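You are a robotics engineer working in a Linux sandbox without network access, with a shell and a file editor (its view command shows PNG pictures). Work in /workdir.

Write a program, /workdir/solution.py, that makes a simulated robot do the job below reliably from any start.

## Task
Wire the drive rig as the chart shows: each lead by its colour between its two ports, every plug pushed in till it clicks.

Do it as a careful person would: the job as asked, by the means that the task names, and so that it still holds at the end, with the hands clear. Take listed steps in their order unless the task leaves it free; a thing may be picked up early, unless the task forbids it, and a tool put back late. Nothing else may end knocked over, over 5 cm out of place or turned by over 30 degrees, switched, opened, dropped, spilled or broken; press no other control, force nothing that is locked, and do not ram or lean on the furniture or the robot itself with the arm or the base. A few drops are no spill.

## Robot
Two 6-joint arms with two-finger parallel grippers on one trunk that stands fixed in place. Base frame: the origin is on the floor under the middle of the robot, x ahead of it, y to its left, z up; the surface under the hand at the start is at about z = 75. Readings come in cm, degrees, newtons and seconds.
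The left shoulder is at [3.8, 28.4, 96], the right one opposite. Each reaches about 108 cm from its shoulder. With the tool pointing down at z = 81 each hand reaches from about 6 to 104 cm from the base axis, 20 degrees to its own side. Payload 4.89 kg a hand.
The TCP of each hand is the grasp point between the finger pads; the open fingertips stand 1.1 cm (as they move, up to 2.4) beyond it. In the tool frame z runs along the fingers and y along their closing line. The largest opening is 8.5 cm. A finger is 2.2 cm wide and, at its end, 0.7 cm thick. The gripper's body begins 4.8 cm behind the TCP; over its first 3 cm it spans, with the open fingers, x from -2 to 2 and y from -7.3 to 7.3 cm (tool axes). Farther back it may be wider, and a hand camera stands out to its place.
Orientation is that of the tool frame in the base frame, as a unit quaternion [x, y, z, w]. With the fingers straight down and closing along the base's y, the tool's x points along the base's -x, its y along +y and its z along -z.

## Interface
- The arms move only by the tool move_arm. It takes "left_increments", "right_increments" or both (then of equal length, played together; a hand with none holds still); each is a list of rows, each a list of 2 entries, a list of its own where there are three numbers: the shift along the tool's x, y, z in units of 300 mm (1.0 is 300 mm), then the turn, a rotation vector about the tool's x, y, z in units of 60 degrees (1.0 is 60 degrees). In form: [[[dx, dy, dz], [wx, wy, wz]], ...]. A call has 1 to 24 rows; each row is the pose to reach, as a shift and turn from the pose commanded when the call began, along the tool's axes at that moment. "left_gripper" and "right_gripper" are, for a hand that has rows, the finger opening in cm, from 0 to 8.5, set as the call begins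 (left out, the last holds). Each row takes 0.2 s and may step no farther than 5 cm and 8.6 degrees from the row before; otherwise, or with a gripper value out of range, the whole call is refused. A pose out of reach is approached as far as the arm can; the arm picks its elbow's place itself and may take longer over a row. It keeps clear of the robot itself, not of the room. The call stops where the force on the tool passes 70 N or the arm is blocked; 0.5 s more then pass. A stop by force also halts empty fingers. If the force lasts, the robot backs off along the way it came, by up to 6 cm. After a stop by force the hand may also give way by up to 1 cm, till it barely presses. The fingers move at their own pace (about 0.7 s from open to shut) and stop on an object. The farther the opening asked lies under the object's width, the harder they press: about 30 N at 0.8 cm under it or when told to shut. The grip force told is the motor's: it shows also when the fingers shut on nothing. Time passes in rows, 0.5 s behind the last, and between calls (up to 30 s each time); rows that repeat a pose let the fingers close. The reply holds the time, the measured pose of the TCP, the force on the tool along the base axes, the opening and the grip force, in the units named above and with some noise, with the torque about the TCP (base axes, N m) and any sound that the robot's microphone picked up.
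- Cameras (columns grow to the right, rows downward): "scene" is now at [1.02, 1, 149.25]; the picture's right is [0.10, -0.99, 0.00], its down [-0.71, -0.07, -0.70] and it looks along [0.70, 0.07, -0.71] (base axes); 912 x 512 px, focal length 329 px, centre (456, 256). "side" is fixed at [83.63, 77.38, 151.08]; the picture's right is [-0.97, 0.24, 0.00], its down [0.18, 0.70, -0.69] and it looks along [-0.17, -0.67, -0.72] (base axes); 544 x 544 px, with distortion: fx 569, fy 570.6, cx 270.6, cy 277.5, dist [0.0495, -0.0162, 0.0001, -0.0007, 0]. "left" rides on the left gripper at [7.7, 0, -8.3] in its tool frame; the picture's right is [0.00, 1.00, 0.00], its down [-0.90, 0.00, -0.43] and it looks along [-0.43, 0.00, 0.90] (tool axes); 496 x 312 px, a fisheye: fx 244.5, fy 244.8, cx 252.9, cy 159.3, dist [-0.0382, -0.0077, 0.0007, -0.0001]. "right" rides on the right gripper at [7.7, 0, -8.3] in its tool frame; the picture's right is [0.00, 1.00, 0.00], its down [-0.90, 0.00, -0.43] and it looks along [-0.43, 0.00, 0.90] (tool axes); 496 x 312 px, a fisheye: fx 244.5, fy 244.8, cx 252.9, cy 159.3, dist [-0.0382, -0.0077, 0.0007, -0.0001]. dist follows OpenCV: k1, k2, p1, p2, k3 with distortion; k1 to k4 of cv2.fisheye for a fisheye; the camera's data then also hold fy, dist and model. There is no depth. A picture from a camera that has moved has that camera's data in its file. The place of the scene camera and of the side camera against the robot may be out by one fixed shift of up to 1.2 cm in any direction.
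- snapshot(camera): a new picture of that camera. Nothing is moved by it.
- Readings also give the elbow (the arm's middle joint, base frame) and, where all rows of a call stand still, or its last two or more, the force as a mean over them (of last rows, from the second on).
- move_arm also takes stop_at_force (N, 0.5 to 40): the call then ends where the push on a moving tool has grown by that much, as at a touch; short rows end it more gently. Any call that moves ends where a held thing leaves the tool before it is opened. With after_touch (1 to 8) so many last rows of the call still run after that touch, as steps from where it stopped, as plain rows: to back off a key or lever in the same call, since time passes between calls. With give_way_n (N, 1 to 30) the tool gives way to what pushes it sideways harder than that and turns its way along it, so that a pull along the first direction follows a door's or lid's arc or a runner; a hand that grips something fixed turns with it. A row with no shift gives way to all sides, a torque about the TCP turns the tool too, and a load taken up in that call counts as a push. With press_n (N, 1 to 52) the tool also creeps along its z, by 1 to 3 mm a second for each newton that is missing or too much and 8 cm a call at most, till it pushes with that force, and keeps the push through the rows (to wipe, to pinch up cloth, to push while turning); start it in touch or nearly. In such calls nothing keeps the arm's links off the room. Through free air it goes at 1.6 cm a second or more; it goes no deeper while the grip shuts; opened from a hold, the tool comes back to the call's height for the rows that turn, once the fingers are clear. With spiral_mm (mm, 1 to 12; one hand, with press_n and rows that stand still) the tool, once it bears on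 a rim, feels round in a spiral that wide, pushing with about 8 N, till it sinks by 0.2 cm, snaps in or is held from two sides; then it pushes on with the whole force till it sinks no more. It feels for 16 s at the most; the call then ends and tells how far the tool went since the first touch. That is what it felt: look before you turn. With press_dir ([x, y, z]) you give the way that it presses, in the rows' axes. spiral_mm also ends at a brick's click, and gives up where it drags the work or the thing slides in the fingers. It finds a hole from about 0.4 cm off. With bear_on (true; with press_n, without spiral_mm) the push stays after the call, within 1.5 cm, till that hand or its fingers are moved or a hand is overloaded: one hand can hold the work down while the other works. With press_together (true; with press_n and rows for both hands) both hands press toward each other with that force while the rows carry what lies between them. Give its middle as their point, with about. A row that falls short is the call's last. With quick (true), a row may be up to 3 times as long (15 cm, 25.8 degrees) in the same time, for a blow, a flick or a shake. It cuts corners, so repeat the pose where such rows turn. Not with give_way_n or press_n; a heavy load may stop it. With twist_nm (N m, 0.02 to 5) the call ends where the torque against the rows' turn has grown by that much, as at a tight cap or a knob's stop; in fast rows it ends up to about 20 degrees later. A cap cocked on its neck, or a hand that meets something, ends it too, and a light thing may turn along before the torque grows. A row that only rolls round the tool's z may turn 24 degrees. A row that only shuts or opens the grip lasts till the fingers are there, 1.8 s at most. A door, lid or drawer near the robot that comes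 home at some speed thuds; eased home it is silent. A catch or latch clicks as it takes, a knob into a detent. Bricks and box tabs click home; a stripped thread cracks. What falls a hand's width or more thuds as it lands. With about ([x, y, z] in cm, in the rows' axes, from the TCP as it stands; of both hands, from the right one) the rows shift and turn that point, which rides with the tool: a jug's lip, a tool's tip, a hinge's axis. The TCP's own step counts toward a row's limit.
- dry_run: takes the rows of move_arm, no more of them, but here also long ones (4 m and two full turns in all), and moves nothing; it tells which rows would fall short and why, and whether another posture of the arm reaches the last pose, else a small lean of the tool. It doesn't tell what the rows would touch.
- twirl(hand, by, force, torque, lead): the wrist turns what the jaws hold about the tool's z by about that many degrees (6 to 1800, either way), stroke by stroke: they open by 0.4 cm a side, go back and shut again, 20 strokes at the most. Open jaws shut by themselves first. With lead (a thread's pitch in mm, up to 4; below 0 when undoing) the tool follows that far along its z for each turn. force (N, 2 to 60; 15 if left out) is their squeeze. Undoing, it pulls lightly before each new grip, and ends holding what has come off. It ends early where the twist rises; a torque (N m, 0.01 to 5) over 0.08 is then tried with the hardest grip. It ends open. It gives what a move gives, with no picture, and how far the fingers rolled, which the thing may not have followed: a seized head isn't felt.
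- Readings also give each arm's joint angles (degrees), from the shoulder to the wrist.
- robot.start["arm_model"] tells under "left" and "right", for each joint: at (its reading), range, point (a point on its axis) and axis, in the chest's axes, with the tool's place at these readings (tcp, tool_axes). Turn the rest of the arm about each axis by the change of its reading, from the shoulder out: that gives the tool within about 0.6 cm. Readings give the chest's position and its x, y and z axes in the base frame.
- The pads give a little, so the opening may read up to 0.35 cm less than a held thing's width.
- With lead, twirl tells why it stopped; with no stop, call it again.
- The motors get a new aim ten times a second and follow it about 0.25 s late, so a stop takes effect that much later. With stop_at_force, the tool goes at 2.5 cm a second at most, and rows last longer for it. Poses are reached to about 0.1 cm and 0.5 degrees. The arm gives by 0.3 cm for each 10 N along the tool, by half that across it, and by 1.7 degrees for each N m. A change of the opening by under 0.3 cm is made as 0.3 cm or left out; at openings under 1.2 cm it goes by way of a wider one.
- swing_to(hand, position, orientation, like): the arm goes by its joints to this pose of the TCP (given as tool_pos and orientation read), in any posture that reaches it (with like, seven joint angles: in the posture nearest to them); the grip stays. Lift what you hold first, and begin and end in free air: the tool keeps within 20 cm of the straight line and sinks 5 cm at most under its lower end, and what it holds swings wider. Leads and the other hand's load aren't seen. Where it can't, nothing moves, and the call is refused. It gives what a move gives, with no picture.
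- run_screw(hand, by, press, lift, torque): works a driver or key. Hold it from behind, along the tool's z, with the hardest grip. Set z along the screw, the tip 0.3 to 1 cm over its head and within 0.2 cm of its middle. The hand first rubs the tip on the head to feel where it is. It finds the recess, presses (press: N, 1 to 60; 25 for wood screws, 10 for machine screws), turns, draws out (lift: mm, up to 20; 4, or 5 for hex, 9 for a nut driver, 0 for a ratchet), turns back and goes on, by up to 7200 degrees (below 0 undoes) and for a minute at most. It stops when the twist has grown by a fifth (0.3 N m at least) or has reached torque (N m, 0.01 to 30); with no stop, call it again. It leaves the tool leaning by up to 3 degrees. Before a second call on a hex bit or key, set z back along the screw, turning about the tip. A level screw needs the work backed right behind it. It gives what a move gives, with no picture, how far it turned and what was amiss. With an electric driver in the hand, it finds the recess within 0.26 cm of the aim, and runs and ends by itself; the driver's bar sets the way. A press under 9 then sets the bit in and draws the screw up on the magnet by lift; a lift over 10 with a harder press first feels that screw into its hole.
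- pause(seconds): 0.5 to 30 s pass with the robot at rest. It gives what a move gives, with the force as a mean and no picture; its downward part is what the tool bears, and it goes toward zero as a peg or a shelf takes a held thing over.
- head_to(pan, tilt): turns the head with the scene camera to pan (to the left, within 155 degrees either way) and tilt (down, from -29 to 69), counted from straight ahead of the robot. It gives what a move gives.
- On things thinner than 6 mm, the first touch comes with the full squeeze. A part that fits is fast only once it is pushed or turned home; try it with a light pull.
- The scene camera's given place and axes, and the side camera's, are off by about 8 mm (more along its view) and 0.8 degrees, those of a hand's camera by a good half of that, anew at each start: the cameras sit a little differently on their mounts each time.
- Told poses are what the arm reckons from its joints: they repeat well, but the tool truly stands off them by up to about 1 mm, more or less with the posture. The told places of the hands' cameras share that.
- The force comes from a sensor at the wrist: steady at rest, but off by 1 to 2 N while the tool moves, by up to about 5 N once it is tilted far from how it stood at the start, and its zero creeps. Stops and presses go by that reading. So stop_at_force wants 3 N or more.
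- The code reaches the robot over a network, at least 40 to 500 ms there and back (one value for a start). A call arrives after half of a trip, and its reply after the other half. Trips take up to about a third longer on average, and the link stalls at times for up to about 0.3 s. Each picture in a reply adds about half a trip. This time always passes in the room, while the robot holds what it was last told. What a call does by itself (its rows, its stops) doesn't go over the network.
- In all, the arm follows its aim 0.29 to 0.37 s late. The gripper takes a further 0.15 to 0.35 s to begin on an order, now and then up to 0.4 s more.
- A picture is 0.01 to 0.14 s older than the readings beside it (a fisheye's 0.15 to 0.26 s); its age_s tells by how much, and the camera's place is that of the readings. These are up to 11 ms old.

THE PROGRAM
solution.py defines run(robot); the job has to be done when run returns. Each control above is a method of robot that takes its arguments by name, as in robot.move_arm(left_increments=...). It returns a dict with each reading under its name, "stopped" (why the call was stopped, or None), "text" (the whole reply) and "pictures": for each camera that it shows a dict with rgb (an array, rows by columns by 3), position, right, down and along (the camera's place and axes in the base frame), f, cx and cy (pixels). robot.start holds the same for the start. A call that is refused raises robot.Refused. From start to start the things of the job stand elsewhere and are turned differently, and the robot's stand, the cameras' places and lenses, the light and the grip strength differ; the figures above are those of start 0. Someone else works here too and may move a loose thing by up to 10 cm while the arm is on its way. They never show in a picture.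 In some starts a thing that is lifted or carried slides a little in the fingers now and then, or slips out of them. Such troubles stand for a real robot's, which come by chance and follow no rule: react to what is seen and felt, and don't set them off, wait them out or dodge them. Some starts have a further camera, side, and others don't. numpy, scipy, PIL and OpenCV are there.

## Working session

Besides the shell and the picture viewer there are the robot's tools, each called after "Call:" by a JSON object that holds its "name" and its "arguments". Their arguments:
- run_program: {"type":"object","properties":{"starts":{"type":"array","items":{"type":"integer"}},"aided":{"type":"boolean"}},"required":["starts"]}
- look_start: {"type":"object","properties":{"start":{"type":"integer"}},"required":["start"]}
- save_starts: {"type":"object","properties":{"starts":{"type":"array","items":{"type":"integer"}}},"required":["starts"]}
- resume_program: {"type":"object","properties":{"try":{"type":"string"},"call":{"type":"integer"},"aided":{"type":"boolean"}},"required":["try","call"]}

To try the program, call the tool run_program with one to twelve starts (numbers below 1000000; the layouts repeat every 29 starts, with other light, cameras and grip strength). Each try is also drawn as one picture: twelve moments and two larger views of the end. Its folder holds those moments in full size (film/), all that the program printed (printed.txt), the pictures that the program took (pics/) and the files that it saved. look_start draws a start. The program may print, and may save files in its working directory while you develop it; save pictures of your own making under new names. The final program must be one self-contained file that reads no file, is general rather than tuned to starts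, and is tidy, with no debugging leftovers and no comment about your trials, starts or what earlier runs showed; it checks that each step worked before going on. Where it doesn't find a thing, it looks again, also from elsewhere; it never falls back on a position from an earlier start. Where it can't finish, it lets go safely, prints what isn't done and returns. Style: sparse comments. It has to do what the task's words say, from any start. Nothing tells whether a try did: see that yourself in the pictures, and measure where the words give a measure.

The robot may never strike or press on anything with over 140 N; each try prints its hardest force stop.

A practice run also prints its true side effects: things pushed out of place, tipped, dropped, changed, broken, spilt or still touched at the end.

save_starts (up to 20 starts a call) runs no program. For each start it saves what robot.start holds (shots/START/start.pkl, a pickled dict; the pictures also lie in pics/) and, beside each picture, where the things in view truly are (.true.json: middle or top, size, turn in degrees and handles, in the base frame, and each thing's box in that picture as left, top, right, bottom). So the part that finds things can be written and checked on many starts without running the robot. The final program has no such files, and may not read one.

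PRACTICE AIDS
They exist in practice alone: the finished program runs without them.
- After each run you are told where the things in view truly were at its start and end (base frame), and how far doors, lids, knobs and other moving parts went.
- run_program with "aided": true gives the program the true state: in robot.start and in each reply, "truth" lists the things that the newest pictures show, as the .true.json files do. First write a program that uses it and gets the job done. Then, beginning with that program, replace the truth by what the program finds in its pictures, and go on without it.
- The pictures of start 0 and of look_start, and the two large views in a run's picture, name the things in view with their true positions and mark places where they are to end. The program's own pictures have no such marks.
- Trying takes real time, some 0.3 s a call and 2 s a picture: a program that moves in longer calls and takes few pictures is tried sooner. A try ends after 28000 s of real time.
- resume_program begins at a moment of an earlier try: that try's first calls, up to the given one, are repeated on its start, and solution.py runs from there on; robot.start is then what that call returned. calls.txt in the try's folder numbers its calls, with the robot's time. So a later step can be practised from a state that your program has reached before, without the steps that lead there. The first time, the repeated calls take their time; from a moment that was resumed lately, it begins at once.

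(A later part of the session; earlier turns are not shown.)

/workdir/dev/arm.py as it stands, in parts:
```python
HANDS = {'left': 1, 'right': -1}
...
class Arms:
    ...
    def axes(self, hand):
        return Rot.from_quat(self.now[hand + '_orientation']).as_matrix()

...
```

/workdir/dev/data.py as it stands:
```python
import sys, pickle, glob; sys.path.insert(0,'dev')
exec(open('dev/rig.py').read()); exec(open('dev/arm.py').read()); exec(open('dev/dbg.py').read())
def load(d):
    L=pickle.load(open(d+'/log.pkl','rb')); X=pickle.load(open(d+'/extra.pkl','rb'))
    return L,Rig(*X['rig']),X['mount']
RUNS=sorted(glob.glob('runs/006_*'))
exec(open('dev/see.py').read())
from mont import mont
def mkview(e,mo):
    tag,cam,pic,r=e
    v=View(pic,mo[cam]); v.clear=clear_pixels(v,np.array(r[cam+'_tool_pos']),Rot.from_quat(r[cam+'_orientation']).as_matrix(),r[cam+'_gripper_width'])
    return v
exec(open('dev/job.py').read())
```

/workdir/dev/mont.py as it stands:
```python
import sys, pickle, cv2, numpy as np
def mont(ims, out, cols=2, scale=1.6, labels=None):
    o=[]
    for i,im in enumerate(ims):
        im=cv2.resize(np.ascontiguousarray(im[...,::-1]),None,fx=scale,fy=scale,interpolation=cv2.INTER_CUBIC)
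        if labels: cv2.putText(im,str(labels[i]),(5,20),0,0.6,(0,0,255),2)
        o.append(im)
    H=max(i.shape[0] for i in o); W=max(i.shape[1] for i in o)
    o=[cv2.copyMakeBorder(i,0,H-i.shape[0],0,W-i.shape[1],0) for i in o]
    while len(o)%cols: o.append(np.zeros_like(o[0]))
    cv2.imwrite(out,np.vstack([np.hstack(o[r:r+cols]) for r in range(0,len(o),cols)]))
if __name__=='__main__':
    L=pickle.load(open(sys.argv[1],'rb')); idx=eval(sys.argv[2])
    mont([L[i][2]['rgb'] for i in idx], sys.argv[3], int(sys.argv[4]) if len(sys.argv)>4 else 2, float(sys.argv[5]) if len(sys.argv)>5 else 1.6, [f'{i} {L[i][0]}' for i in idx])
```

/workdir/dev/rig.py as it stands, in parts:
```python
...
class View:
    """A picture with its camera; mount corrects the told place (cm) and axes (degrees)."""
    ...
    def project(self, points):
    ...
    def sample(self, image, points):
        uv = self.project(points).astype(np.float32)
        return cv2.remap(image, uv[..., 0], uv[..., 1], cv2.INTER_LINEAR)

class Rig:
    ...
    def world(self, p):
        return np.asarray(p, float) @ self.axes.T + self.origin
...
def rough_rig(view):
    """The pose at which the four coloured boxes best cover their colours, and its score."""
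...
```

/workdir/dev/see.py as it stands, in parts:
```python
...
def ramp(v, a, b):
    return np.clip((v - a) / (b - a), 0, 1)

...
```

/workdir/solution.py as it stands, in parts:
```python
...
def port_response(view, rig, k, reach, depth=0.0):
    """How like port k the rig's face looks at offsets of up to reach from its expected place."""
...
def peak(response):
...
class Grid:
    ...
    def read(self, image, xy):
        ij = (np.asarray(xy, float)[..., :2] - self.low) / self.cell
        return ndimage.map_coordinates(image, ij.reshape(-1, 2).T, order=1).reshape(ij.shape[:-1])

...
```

View /workdir/v/a.png

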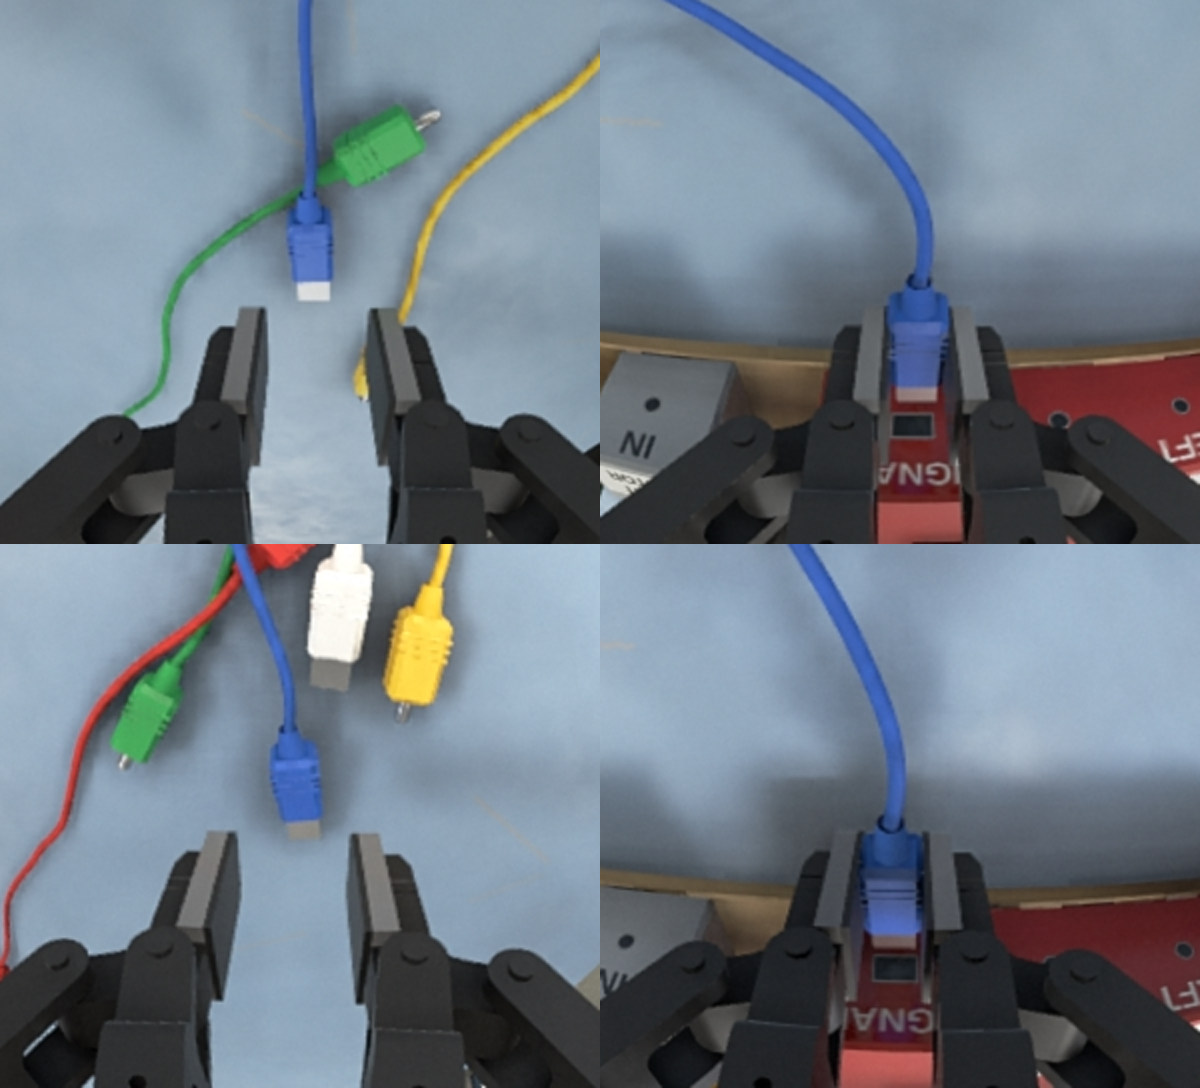

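```bash
cd /workdir && grep -l spiral runs/*/solution.py; cat > dev/t13.py <<'E'
exec(open('dev/data.py').read())
import re
for d in sorted(glob.glob('runs/'+sys.argv[1])):
    L,rig,mo=load(d); txt=open(d+'/printed.txt').read()
    steps=[s for s in re.split(r'(?=STEP )',txt) if 'insertions' in s[:40]]
    st=[e for e in L if e[0].startswith('standoff')]
    print(d,rig.origin,round(rig.yaw,2),mo['left'],mo['right'])
    for s,e in zip(steps,st):
        k=int(e[0].split()[1]); v=mkview(e,mo)
        sh,sc=peak(port_response(v,rig,k,0.5))
        last=[l for l in s.split('\n') if 'snap' in l]
        ea=[l for l in s.split('\n') if 'eased' in l]
        if not last: continue
        m=re.findall(r'\[([^\]]*)\]',last[0]); yz=np.array(m[1].split(),float); F=np.array(re.findall(r'\[([^\]]*)\]',ea[0])[0].split(),float)
        print('  ',e[1][0],k,'seen port',sh,round(sc,2),'tip',yz,'F eased',F[1:],'free',(yz+0.015*F[1:]).round(2),'probes',s.count('probe'))
E
python3 dev/t13.py '008_*'
```

```text
runs/004_start0/solution.py
runs/005_start16/solution.py
runs/005_start7/solution.py
runs/008_start14 [84.94 -6.24 74.9 ] -0.19 [ 0.33  0.31  0.7  -0.15 -0.69  0.15] [ 0.27  0.08 -0.11  0.12  0.2   0.65]
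   r 7 seen port [-0.03  0.04] 0.76 tip [0.02 0.05] F eased [-0.8  0.4] free [0.01 0.06] probes 1
   l 5 seen port [0.03 0.05] 0.93 tip [-0.01 -0.  ] F eased [-1.2 -3.3] free [-0.03 -0.05] probes 1
   r 9 seen port [-0.01  0.04] 0.86 tip [-0.01  0.04] F eased [ 0.2 -0.3] free [-0.01  0.04] probes 1
   r 8 seen port [-0.04  0.01] 0.78 tip [0.02 0.03] F eased [-0.5 -0.5] free [0.01 0.02] probes 1
   l 6 seen port [0.02 0.05] 0.93 tip [-0.04 -0.02] F eased [0.1 0.9] free [-0.04 -0.01] probes 1
   l 4 seen port [0.03 0.03] 0.98 tip [-0.05 -0.06] F eased [ 0.5 -0.7] free [-0.04 -0.07] probes 1
   l 1 seen port [ 0.03 -0.01] 0.96 tip [-0.04  0.02] F eased [0. 1.] free [-0.04  0.04] probes 1
   l 3 seen port [0.01 0.02] 0.97 tip [-0.03  0.01] F eased [ 0.6 -0.4] free [-0.02  0.  ] probes 1
   l 0 seen port [ 0.04 -0.05] 0.92 tip [-0.07  0.05] F eased [-2.2 -0.2] free [-0.1   0.05] probes 1
   l 2 seen port [ 0.03 -0.  ] 0.98 tip [-0.07  0.01] F eased [-0.2 -2.4] free [-0.07 -0.03] probes 1
runs/008_start2 [84.96  8.87 74.98] -0.16 [ 0.83  0.15 -1.11 -0.15 -0.27 -0.12] [-0.18  0.5   0.21  0.19 -0.54 -0.31]
   r 8 seen port [0.01 0.12] 0.66 tip [-0.11  0.07] F eased [-3.3 -1.7] free [-0.16  0.04] probes 2
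   r 9 seen port [0.01 0.08] 0.75 tip [-0.11 -0.01] F eased [-2.9 -0.6] free [-0.15 -0.02] probes 1
   r 7 seen port [0.03 0.05] 0.8 tip [-0.11  0.04] F eased [-3.7  0.2] free [-0.17  0.04] probes 1
   r 5 seen port [0.01 0.04] 0.84 tip [-0.1  -0.08] F eased [-3.3  2.2] free [-0.15 -0.05] probes 3
   l 4 seen port [0.01 0.02] 0.93 tip [-0.12  0.03] F eased [-2.3  0.5] free [-0.15  0.04] probes 1
   r 6 seen port [0.02 0.  ] 0.95 tip [-0.13 -0.01] F eased [-2.4 -0.4] free [-0.17 -0.02] probes 1
   l 2 seen port [0.   0.01] 0.96 tip [-0.08 -0.01] F eased [-2.6  0.6] free [-0.12 -0.  ] probes 1
   l 0 seen port [ 0.01 -0.05] 0.93 tip [-0.12  0.01] F eased [-2.4 -1.6] free [-0.16 -0.01] probes 1
   l 1 seen port [ 0.   -0.02] 0.93 tip [-0.11  0.04] F eased [-2.2  1.2] free [-0.14  0.06] probes 1
   l 3 seen port [0.01 0.03] 0.94 tip [-0.09  0.06] F eased [-1.6 -1.3] free [-0.11  0.04] probes 1
runs/008_start3 [ 80.   -11.25  74.91] -0.07 [-0.32  0.03 -1.31 -0.09 -0.47 -0.05] [-0.24 -0.25 -0.07  0.03 -0.17 -0.25]
   l 2 seen port [ 0.   -0.01] 0.94 tip [-0.04  0.02] F eased [-0.4 -2.1] free [-0.05 -0.01] probes 1
   l 0 seen port [-0.01  0.  ] 0.9 tip [-0.04  0.03] F eased [-2.8  0.6] free [-0.08  0.04] probes 1
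   r 7 seen port [-0.02  0.05] 0.78 tip [-0.02  0.06] F eased [-2.5  1. ] free [-0.06  0.08] probes 1
   r 5 seen port [0.01 0.  ] 0.95 tip [-0.03 -0.1 ] F eased [-2.7 -1.8] free [-0.07 -0.13] probes 4
   r 6 seen port [0.02 0.01] 0.93 tip [-0.01  0.03] F eased [-0.2 -0.6] free [-0.01  0.02] probes 1
   l 4 seen port [0.01 0.03] 0.96 tip [ 0. -0.] F eased [1.2 0.8] free [0.02 0.01] probes 1
   l 1 seen port [0.01 0.  ] 0.93 tip [-0.02  0.02] F eased [-1.   1.6] free [-0.04  0.04] probes 1
   l 3 seen port [0.01 0.04] 0.95 tip [-0.01 -0.01] F eased [ 0.1 -0.8] free [-0.01 -0.02] probes 1
   r 8 seen port [0.   0.06] 0.62 tip [-0.03 -0.  ] F eased [-1.4  0.2] free [-0.05  0.  ] probes 1
   r 9 seen port [0.05 0.22] 0.7 tip [-0.07  0.03] F eased [-0.1 -1.2] free [-0.07  0.01] probes 1
runs/008_start8 [90.    3.67 74.93] -0.01 [ 0.41  0.22  0.73 -0.36 -0.27 -0.61] [ 0.58 -0.46  1.09 -0.25 -0.2   0.12]
   l 5 seen port [-0.08 -0.03] 0.74 tip [ 0.03 -0.17] F eased [-0.6 -4.6] free [ 0.02 -0.24] probes 1
   r 7 seen port [0.18 0.04] 0.55 tip [0.05 0.03] F eased [2.4 0. ] free [0.09 0.03] probes 1
   r 9 seen port [-0.05  0.03] 0.69 tip [ 0.03 -0.  ] F eased [ 2.2 -0.2] free [ 0.06 -0.  ] probes 1
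   r 8 seen port [-0.24  0.07] 0.52 tip [ 0.04 -0.03] F eased [1.5 0.3] free [ 0.06 -0.03] probes 1
   l 0 seen port [ 0.02 -0.01] 0.94 tip [0.07 0.03] F eased [ 2.4 -1.4] free [0.11 0.01] probes 1
   l 2 seen port [0.01 0.01] 0.95 tip [0.07 0.03] F eased [ 0.6 -1.9] free [0.08 0.  ] probes 1
   l 4 seen port [-0.01 -0.02] 0.75 tip [0.07 0.04] F eased [-0.2  0.3] free [0.07 0.04] probes 1
   r 6 seen port [0.03 0.01] 0.96 tip [ 0.05 -0.  ] F eased [ 2.9 -0.8] free [ 0.09 -0.01] probes 1
   l 1 seen port [-0.03 -0.03] 0.94 tip [0.07 0.02] F eased [ 2.5 -2.2] free [ 0.11 -0.01] probes 1
   l 3 seen port [ 0.02 -0.04] 0.87 tip [0.08 0.03] F eased [ 2.3 -0.2] free [0.11 0.03] probes 1
```

```bash
cd /workdir && cat > dev/t14.py <<'E'
exec(open('dev/data.py').read())
def midline(v,at,axes,width):
    y,z=np.meshgrid(np.arange(-2.6,2.601,0.02),np.arange(0.6,2.0,0.05))
    y=y*(1 if width<4 else 2.4)
    patch=v.sample(v.rgb.max(-1).astype(np.float32),np.stack([1.1+0*y,y,z],-1)@axes.T+at)
    dark=ramp(patch,130,50).astype(np.float32)
    step=y[0,1]-y[0,0]
    r=cv2.matchTemplate(dark,np.ascontiguousarray(dark[:,::-1][:,40:-40]),cv2.TM_CCOEFF_NORMED)[0]
    j=r[1:-1].argmax()+1; a,b,c=r[j-1:j+2]
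    return (j+0.5*(a-c)/(a-2*b+c)-40)*step/2,r[j],patch
ims=[]
for d in sorted(glob.glob('runs/008_*')):
    L,rig,mo=load(d)
    for h in HANDS:
        out={}
        for e in L:
            if e[1]==h:
                r=e[3]; v=mkview(e,mo)
                m,s,p=midline(v,np.array(r[h+'_tool_pos']),Rot.from_quat(r[h+'_orientation']).as_matrix(),r[h+'_gripper_width'])
                out.setdefault(e[0].split(' ')[0],[]).append((m,s))
                if len(out[e[0].split(' ')[0]])==1 and h=='left': ims.append(p)
        print(d,h,' '.join(f'{k}: {np.median([a[0] for a in o]):.3f}±{np.std([a[0] for a in o]):.3f}({np.median([a[1] for a in o]):.2f})' for k,o in out.items()))
cv2.imwrite('v/a.png',cv2.resize(np.vstack(ims),None,fx=3,fy=1.5))
E
python3 dev/t14.py
```

```text
runs/008_start14 left : 0.071±0.319(0.18) survey: 0.107±0.024(0.88) close: -0.003±0.039(0.94) standoff: 0.103±0.012(0.89) inspect: 0.136±0.022(0.88)
runs/008_start14 right : 0.065±0.039(0.92) survey: 0.047±0.027(0.92) close: -0.021±0.068(0.98) standoff: 0.050±0.010(0.91) inspect: -0.069±0.097(0.58)
runs/008_start2 left : 0.148±0.193(0.27) survey: 0.154±0.018(0.76) close: 0.054±0.329(0.79) standoff: 0.158±0.007(0.93) inspect: 0.143±0.012(0.72)
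runs/008_start2 right : 0.142±0.560(0.56) survey: 0.158±0.135(0.53) close: 0.136±0.049(0.88) standoff: 0.161±0.012(0.93) inspect: 0.159±0.022(0.49)
runs/008_start3 left : -0.324±0.716(0.48) survey: 0.021±0.024(0.87) close: -0.003±0.079(0.90) standoff: 0.048±0.016(0.91) inspect: 0.027±0.017(0.90)
runs/008_start3 right : 0.072±0.609(0.10) survey: 0.089±0.176(0.54) close: 0.021±0.019(0.95) standoff: 0.110±0.019(0.91) inspect: -0.160±0.238(0.24)
runs/008_start8 left : -0.067±0.756(0.21) survey: -0.051±0.024(0.71) close: 0.037±0.061(0.90) standoff: -0.053±0.022(0.86) inspect: -0.025±0.007(0.69)
runs/008_start8 right : 0.009±0.910(0.22) survey: 0.005±0.021(0.42) close: 0.020±0.038(0.82) standoff: -0.006±0.020(0.92) inspect: 0.006±0.016(0.48)[ WARN:0@1.899] global loadsave.cpp:1063 imwrite_ Unsupported depth image for selected encoder is fallbacked to CV_8U.
```

View /workdir/v/a.png

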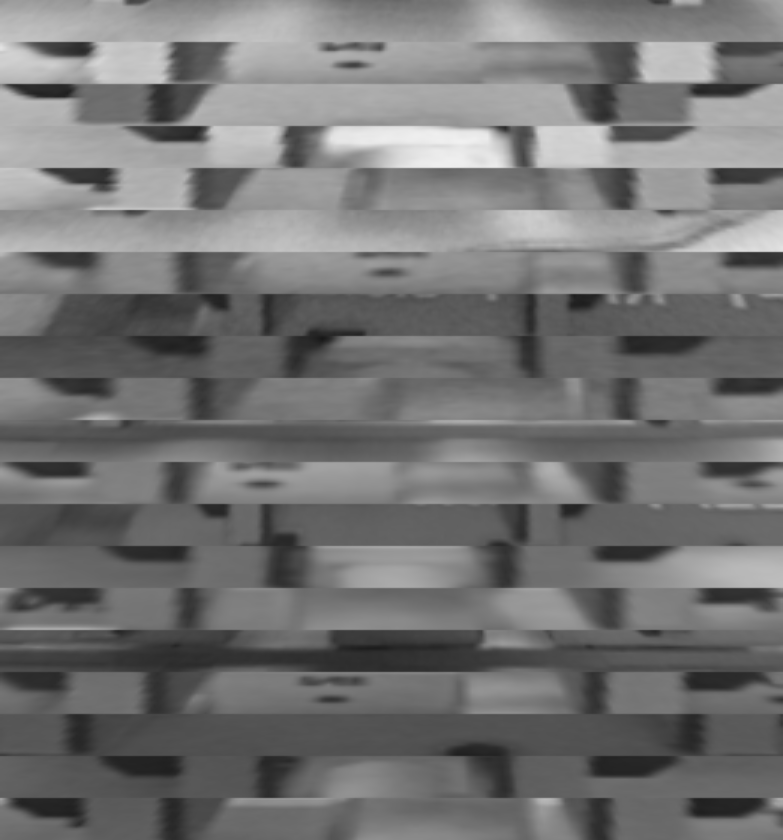

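```bash
cd /workdir && cat > dev/t15.py <<'E'
exec(open('dev/data.py').read())
L,rig,mo=load('runs/008_start2')
mont([e[2]['rgb'] for e in L if e[0]=='inspect'],'v/a.png',2,1.4)
E
python3 dev/t15.py
```

```text
(no output)
```

View /workdir/v/a.png

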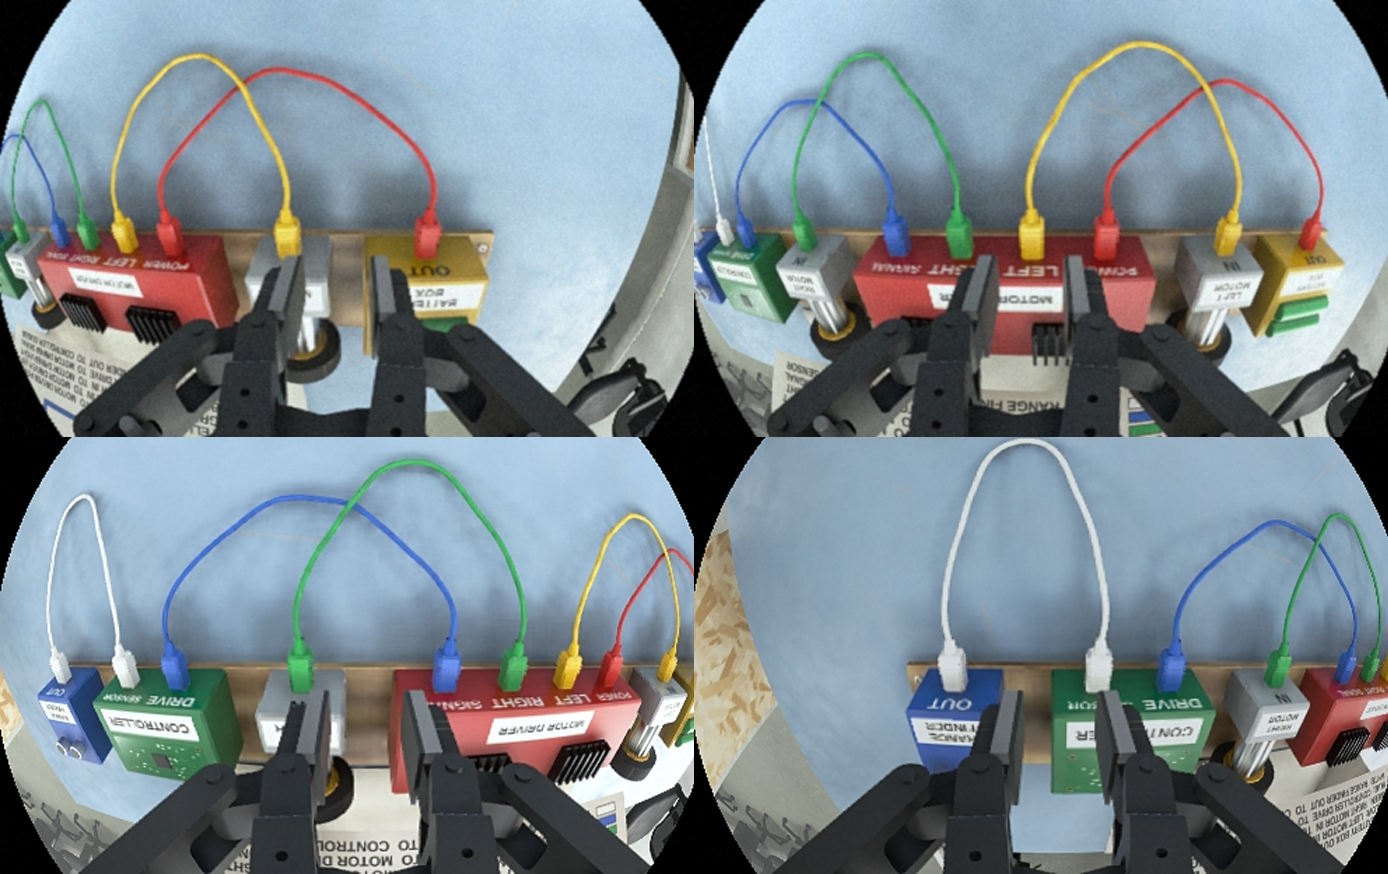

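```bash
cd /workdir && cat > dev/t14.py <<'E'
exec(open('dev/data.py').read())
def midline(v,at,axes):
    y,z=np.meshgrid(np.arange(-2.4,2.401,0.02),np.arange(0.4,2.0,0.05))
    patch=np.log(v.sample(v.rgb.max(-1).astype(np.float32),np.stack([1.1+0*y,y,z],-1)@axes.T+at)+20)
    edges=np.clip(np.gradient(cv2.GaussianBlur(patch,(0,0),1.5),axis=1),-0.02,0.02)
    r=cv2.matchTemplate(edges,-edges[:,-41:39:-1],cv2.TM_CCOEFF_NORMED)[0]
    return (r.argmax()-40)*0.01,r.max()
for d in sorted(glob.glob('runs/00[78]_*')):
    L,rig,mo=load(d)
    for h in HANDS:
        out=[]
        for e in L:
            if e[1]==h and e[0].startswith('stand'):
                r=e[3]; v=mkview(e,mo)
                out.append(midline(v,np.array(r[h+'_tool_pos']),Rot.from_quat(r[h+'_orientation']).as_matrix()))
        print(d,h,' '.join(f'{m:.2f}({s:.2f})' for m,s in out))
E
python3 dev/t14.py; cat > dev/t16.py <<'E'
exec(open('dev/data.py').read())
for d in sorted(glob.glob('shots/*'),key=lambda s:int(s.split('/')[1])):
    s=pickle.load(open(d+'/start.pkl','rb')); r,sc=rough_rig(View(s['pictures']['scene'])); print(d[6:],round(sc,2),end=' | ')
E
python3 dev/t16.py; grep -h '^rig' runs/00[678]_*/printed.txt
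```

```text
runs/007_start1 left -0.02(0.82) -0.03(0.86) -0.01(0.84) 0.02(0.90) -0.01(0.90)
runs/007_start1 right -0.01(0.94) -0.03(0.88) -0.02(0.89) 0.00(0.87) 0.00(0.89)
runs/007_start11 left -0.05(0.89) -0.05(0.81) -0.10(0.84) -0.05(0.87) -0.04(0.88) -0.03(0.74) -0.05(0.89) -0.04(0.89)
runs/007_start11 right -0.02(0.89) -0.03(0.89) -0.01(0.79)
runs/007_start14 left 0.10(0.73) 0.11(0.83) 0.13(0.73) 0.15(0.78) 0.09(0.77) 0.13(0.70)
runs/007_start14 right 0.08(0.67) 0.05(0.79) 0.02(0.81)
runs/007_start15 left 0.00(0.77) 0.02(0.76) 0.01(0.94) 0.00(0.90) 0.02(0.86) -0.01(0.86)
runs/007_start15 right 0.07(0.76) 0.08(0.89) 0.01(0.88) 0.05(0.82)
runs/008_start14 left 0.12(0.75) 0.11(0.40) 0.10(0.71) 0.09(0.81) 0.09(0.77) 0.13(0.87) 0.11(0.76)
runs/008_start14 right 0.03(0.69) 0.06(0.74) 0.05(0.83)
runs/008_start2 left 0.15(0.76) 0.17(0.83) 0.15(0.86) 0.14(0.90) 0.15(0.88)
runs/008_start2 right 0.17(0.93) 0.14(0.90) 0.17(0.76) 0.16(0.86) 0.16(0.80)
runs/008_start3 left 0.01(0.86) 0.05(0.88) 0.05(0.93) 0.04(0.90) 0.06(0.90)
runs/008_start3 right 0.10(0.80) 0.08(0.93) 0.06(0.82) 0.12(0.93) 0.11(0.94)
runs/008_start8 left -0.04(0.71) -0.03(0.83) -0.05(0.82) -0.08(0.91) -0.09(0.85) -0.06(0.92)
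runs/008_start8 right -0.01(0.83) -0.04(0.90) 0.00(0.90) 0.02(0.87)
0 0.94 | 1 0.76 | 2 0.86 | 3 0.89 | 4 0.9 | 5 0.9 | 6 0.98 | 7 0.92 | 8 0.81 | 9 0.86 | 10 0.91 | 11 0.96 | 12 0.9 | 13 0.83 | 14 0.82 | 15 0.93 | 16 0.95 | 17 0.85 | 18 0.89 | 19 0.91 | 20 0.9 | 21 0.95 | 22 0.8 | 23 0.9 | 24 0.92 | 25 0.95 | 26 0.87 | 27 0.89 | 28 0.94 | rig [89.97 -1.31 74.97] 0.09319424003170453 {'left': array([-0.11, -0.28,  0.32,  0.08,  0.37,  0.37]), 'right': array([ 0.38,  0.26, -0.21, -0.36,  0.11,  0.24])} 0.14833836102019404 [3, 3, 5, 3, 6, 5, 5, 4, 4, 4]
rig [84.99  3.78 74.96] -0.04986111540815078 {'left': array([-0.18, -0.3 , -0.74,  0.05,  0.  ,  0.32]), 'right': array([-0.03, -0.23, -0.33, -0.03,  0.08,  0.35])} 0.1404793221524301 [2, 2, 5, 3, 5, 5, 4, 5, 4, 4]
rig [84.99  3.73 74.91] 0.046794409965154535 {'left': array([-0.01, -0.01, -0.78, -0.55, -0.17,  0.14]), 'right': array([-0.23,  0.37,  0.05,  0.05, -0.2 ,  0.38])} 0.13731161115183 [3, 3, 5, 3, 5, 5, 5, 4, 3, 4]
rig [89.97 -1.26 74.98] 0.20064402294053033 {'left': array([-0.33,  0.11,  1.13,  0.52, -0.08, -0.12]), 'right': array([ 0.63,  0.04,  0.67, -0.03,  0.1 , -0.13])} 0.12326745338668843 [4, 3, 5, 3, 6, 5, 5, 4, 4, 4]
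rig [84.94 -6.25 74.91] -0.17606628365355273 {'left': array([ 0.34,  0.31,  0.7 , -0.17, -0.69,  0.16]), 'right': array([ 0.28,  0.1 , -0.11,  0.13,  0.18,  0.65])} 0.11081844572009913 [1, 2, 5, 3, 6, 5, 5, 4, 3, 4]
rig [90.03  3.7  75.06] -0.1630097821465152 {'left': array([-0.22, -0.21, -0.07,  0.1 ,  0.16,  0.37]), 'right': array([-0.28, -0.18,  0.57, -0.18, -0.25,  0.22])} 0.08351791218467497 [3, 3, 5, 3, 6, 5, 5, 4, 4, 4]
rig [84.95  8.88 74.97] -0.17249431070059343 {'left': array([ 0.83,  0.14, -1.11, -0.16, -0.27, -0.11]), 'right': array([-0.18,  0.49,  0.2 ,  0.18, -0.54, -0.31])} 0.15391667537727471 [2, 2, 5, 3, 5, 5, 5, 4, 3, 4]
rig [79.96  8.78 74.95] 0.06451028293549052 {'left': array([ 0.32,  0.16, -0.24, -0.03,  0.02, -0.27]), 'right': array([ 0.53,  0.46,  0.69, -0.09, -0.02, -0.41])} 0.13287190425227272 [3, 3, 5, 3, 5, 5, 5, 4, 3, 4]
rig [84.95  3.77 74.94] 0.10107600882756373 {'left': array([-0.09, -0.26,  0.04, -0.23, -0.52,  0.01]), 'right': array([ 0.5 , -0.28, -0.08,  0.14, -0.18, -0.46])} 0.09299887417347463 [5, 4, 5, 3, 6, 5, 6, 5, 4, 4]
rig [ 80.01 -11.25  74.9 ] -0.08452113150494725 {'left': array([-0.34,  0.03, -1.29, -0.09, -0.45, -0.03]), 'right': array([-0.23, -0.24, -0.06,  0.02, -0.19, -0.23])} 0.13244042571599834 [3, 2, 5, 3, 5, 5, 4, 4, 4, 4]
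rig [90.01  3.68 74.94] 0.0007929566365057572 {'left': array([ 0.41,  0.24,  0.73, -0.36, -0.26, -0.62]), 'right': array([ 0.59, -0.45,  1.1 , -0.27, -0.2 ,  0.1 ])} 0.11609979511132451 [3, 4, 5, 3, 6, 5, 5, 4, 3, 4]
rig [ 84.93 -11.24  74.93] 0.09449647033006925 {'left': array([ 0.19,  0.17, -0.67,  0.02, -0.02,  0.2 ]), 'right': array([-0.16,  0.18,  0.49,  0.08, -0.03, -0.32])} 0.10312175552223835 [3, 3, 5, 3, 5, 5, 4, 4, 3, 4]
rig [89.98 -1.31 74.97] 0.08730794684028415 0.13641211811074072 [3, 3, 5, 3, 6, 5, 6, 4, 4, 4]
rig [84.98  3.73 74.92] 0.042300326341885935 0.09890815410437881 [3, 3, 5, 3, 5, 5, 4, 4, 4, 4]
rig [84.94 -6.24 74.91] -0.1971971365104029 0.12017764673686315 [1, 2, 5, 3, 6, 5, 5, 5, 2, 4]
rig [90.03  3.71 75.09] -0.17634690824125784 0.1087765527463489 [3, 3, 5, 3, 6, 5, 6, 4, 4, 4]
rig [84.94 -6.24 74.9 ] -0.1879259525506039 0.11268557087100817 [1, 2, 5, 3, 6, 5, 5, 5, 3, 4]
rig [84.96  8.87 74.98] -0.15945779979979635 0.15095807580542447 [2, 2, 5, 3, 5, 5, 5, 4, 3, 4]
rig [ 80.   -11.25  74.91] -0.07304626021315258 0.10938217563813168 [3, 2, 5, 3, 5, 5, 4, 4, 4, 4]
rig [90.    3.67 74.93] -0.011858824310364915 0.10100103226415058 [3, 4, 5, 3, 6, 5, 5, 4, 3, 4]
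```

```bash
cd /workdir && cat > dev/t17.py <<'E'
exec(open('dev/data.py').read())
L,rig,mo=load('runs/008_start2')
print([t for t in L[0][3]['truth'] if 'lead' not in t['name'] and 'plug' not in t['name']][:5])
s=L[0][2]['rgb']; u,v=View(L[0][2]).project(rig.world([14,0,20])).astype(int)
mont([cv2.resize(s[max(v-78,0):v+78,u-124:u+124],None,fx=2,fy=2,interpolation=cv2.INTER_CUBIC)]+[L[i][2]['rgb'] for i in (1,5,6)],'v/a.png',2,1.3)
E
python3 dev/t17.py
```

```text
[]
```

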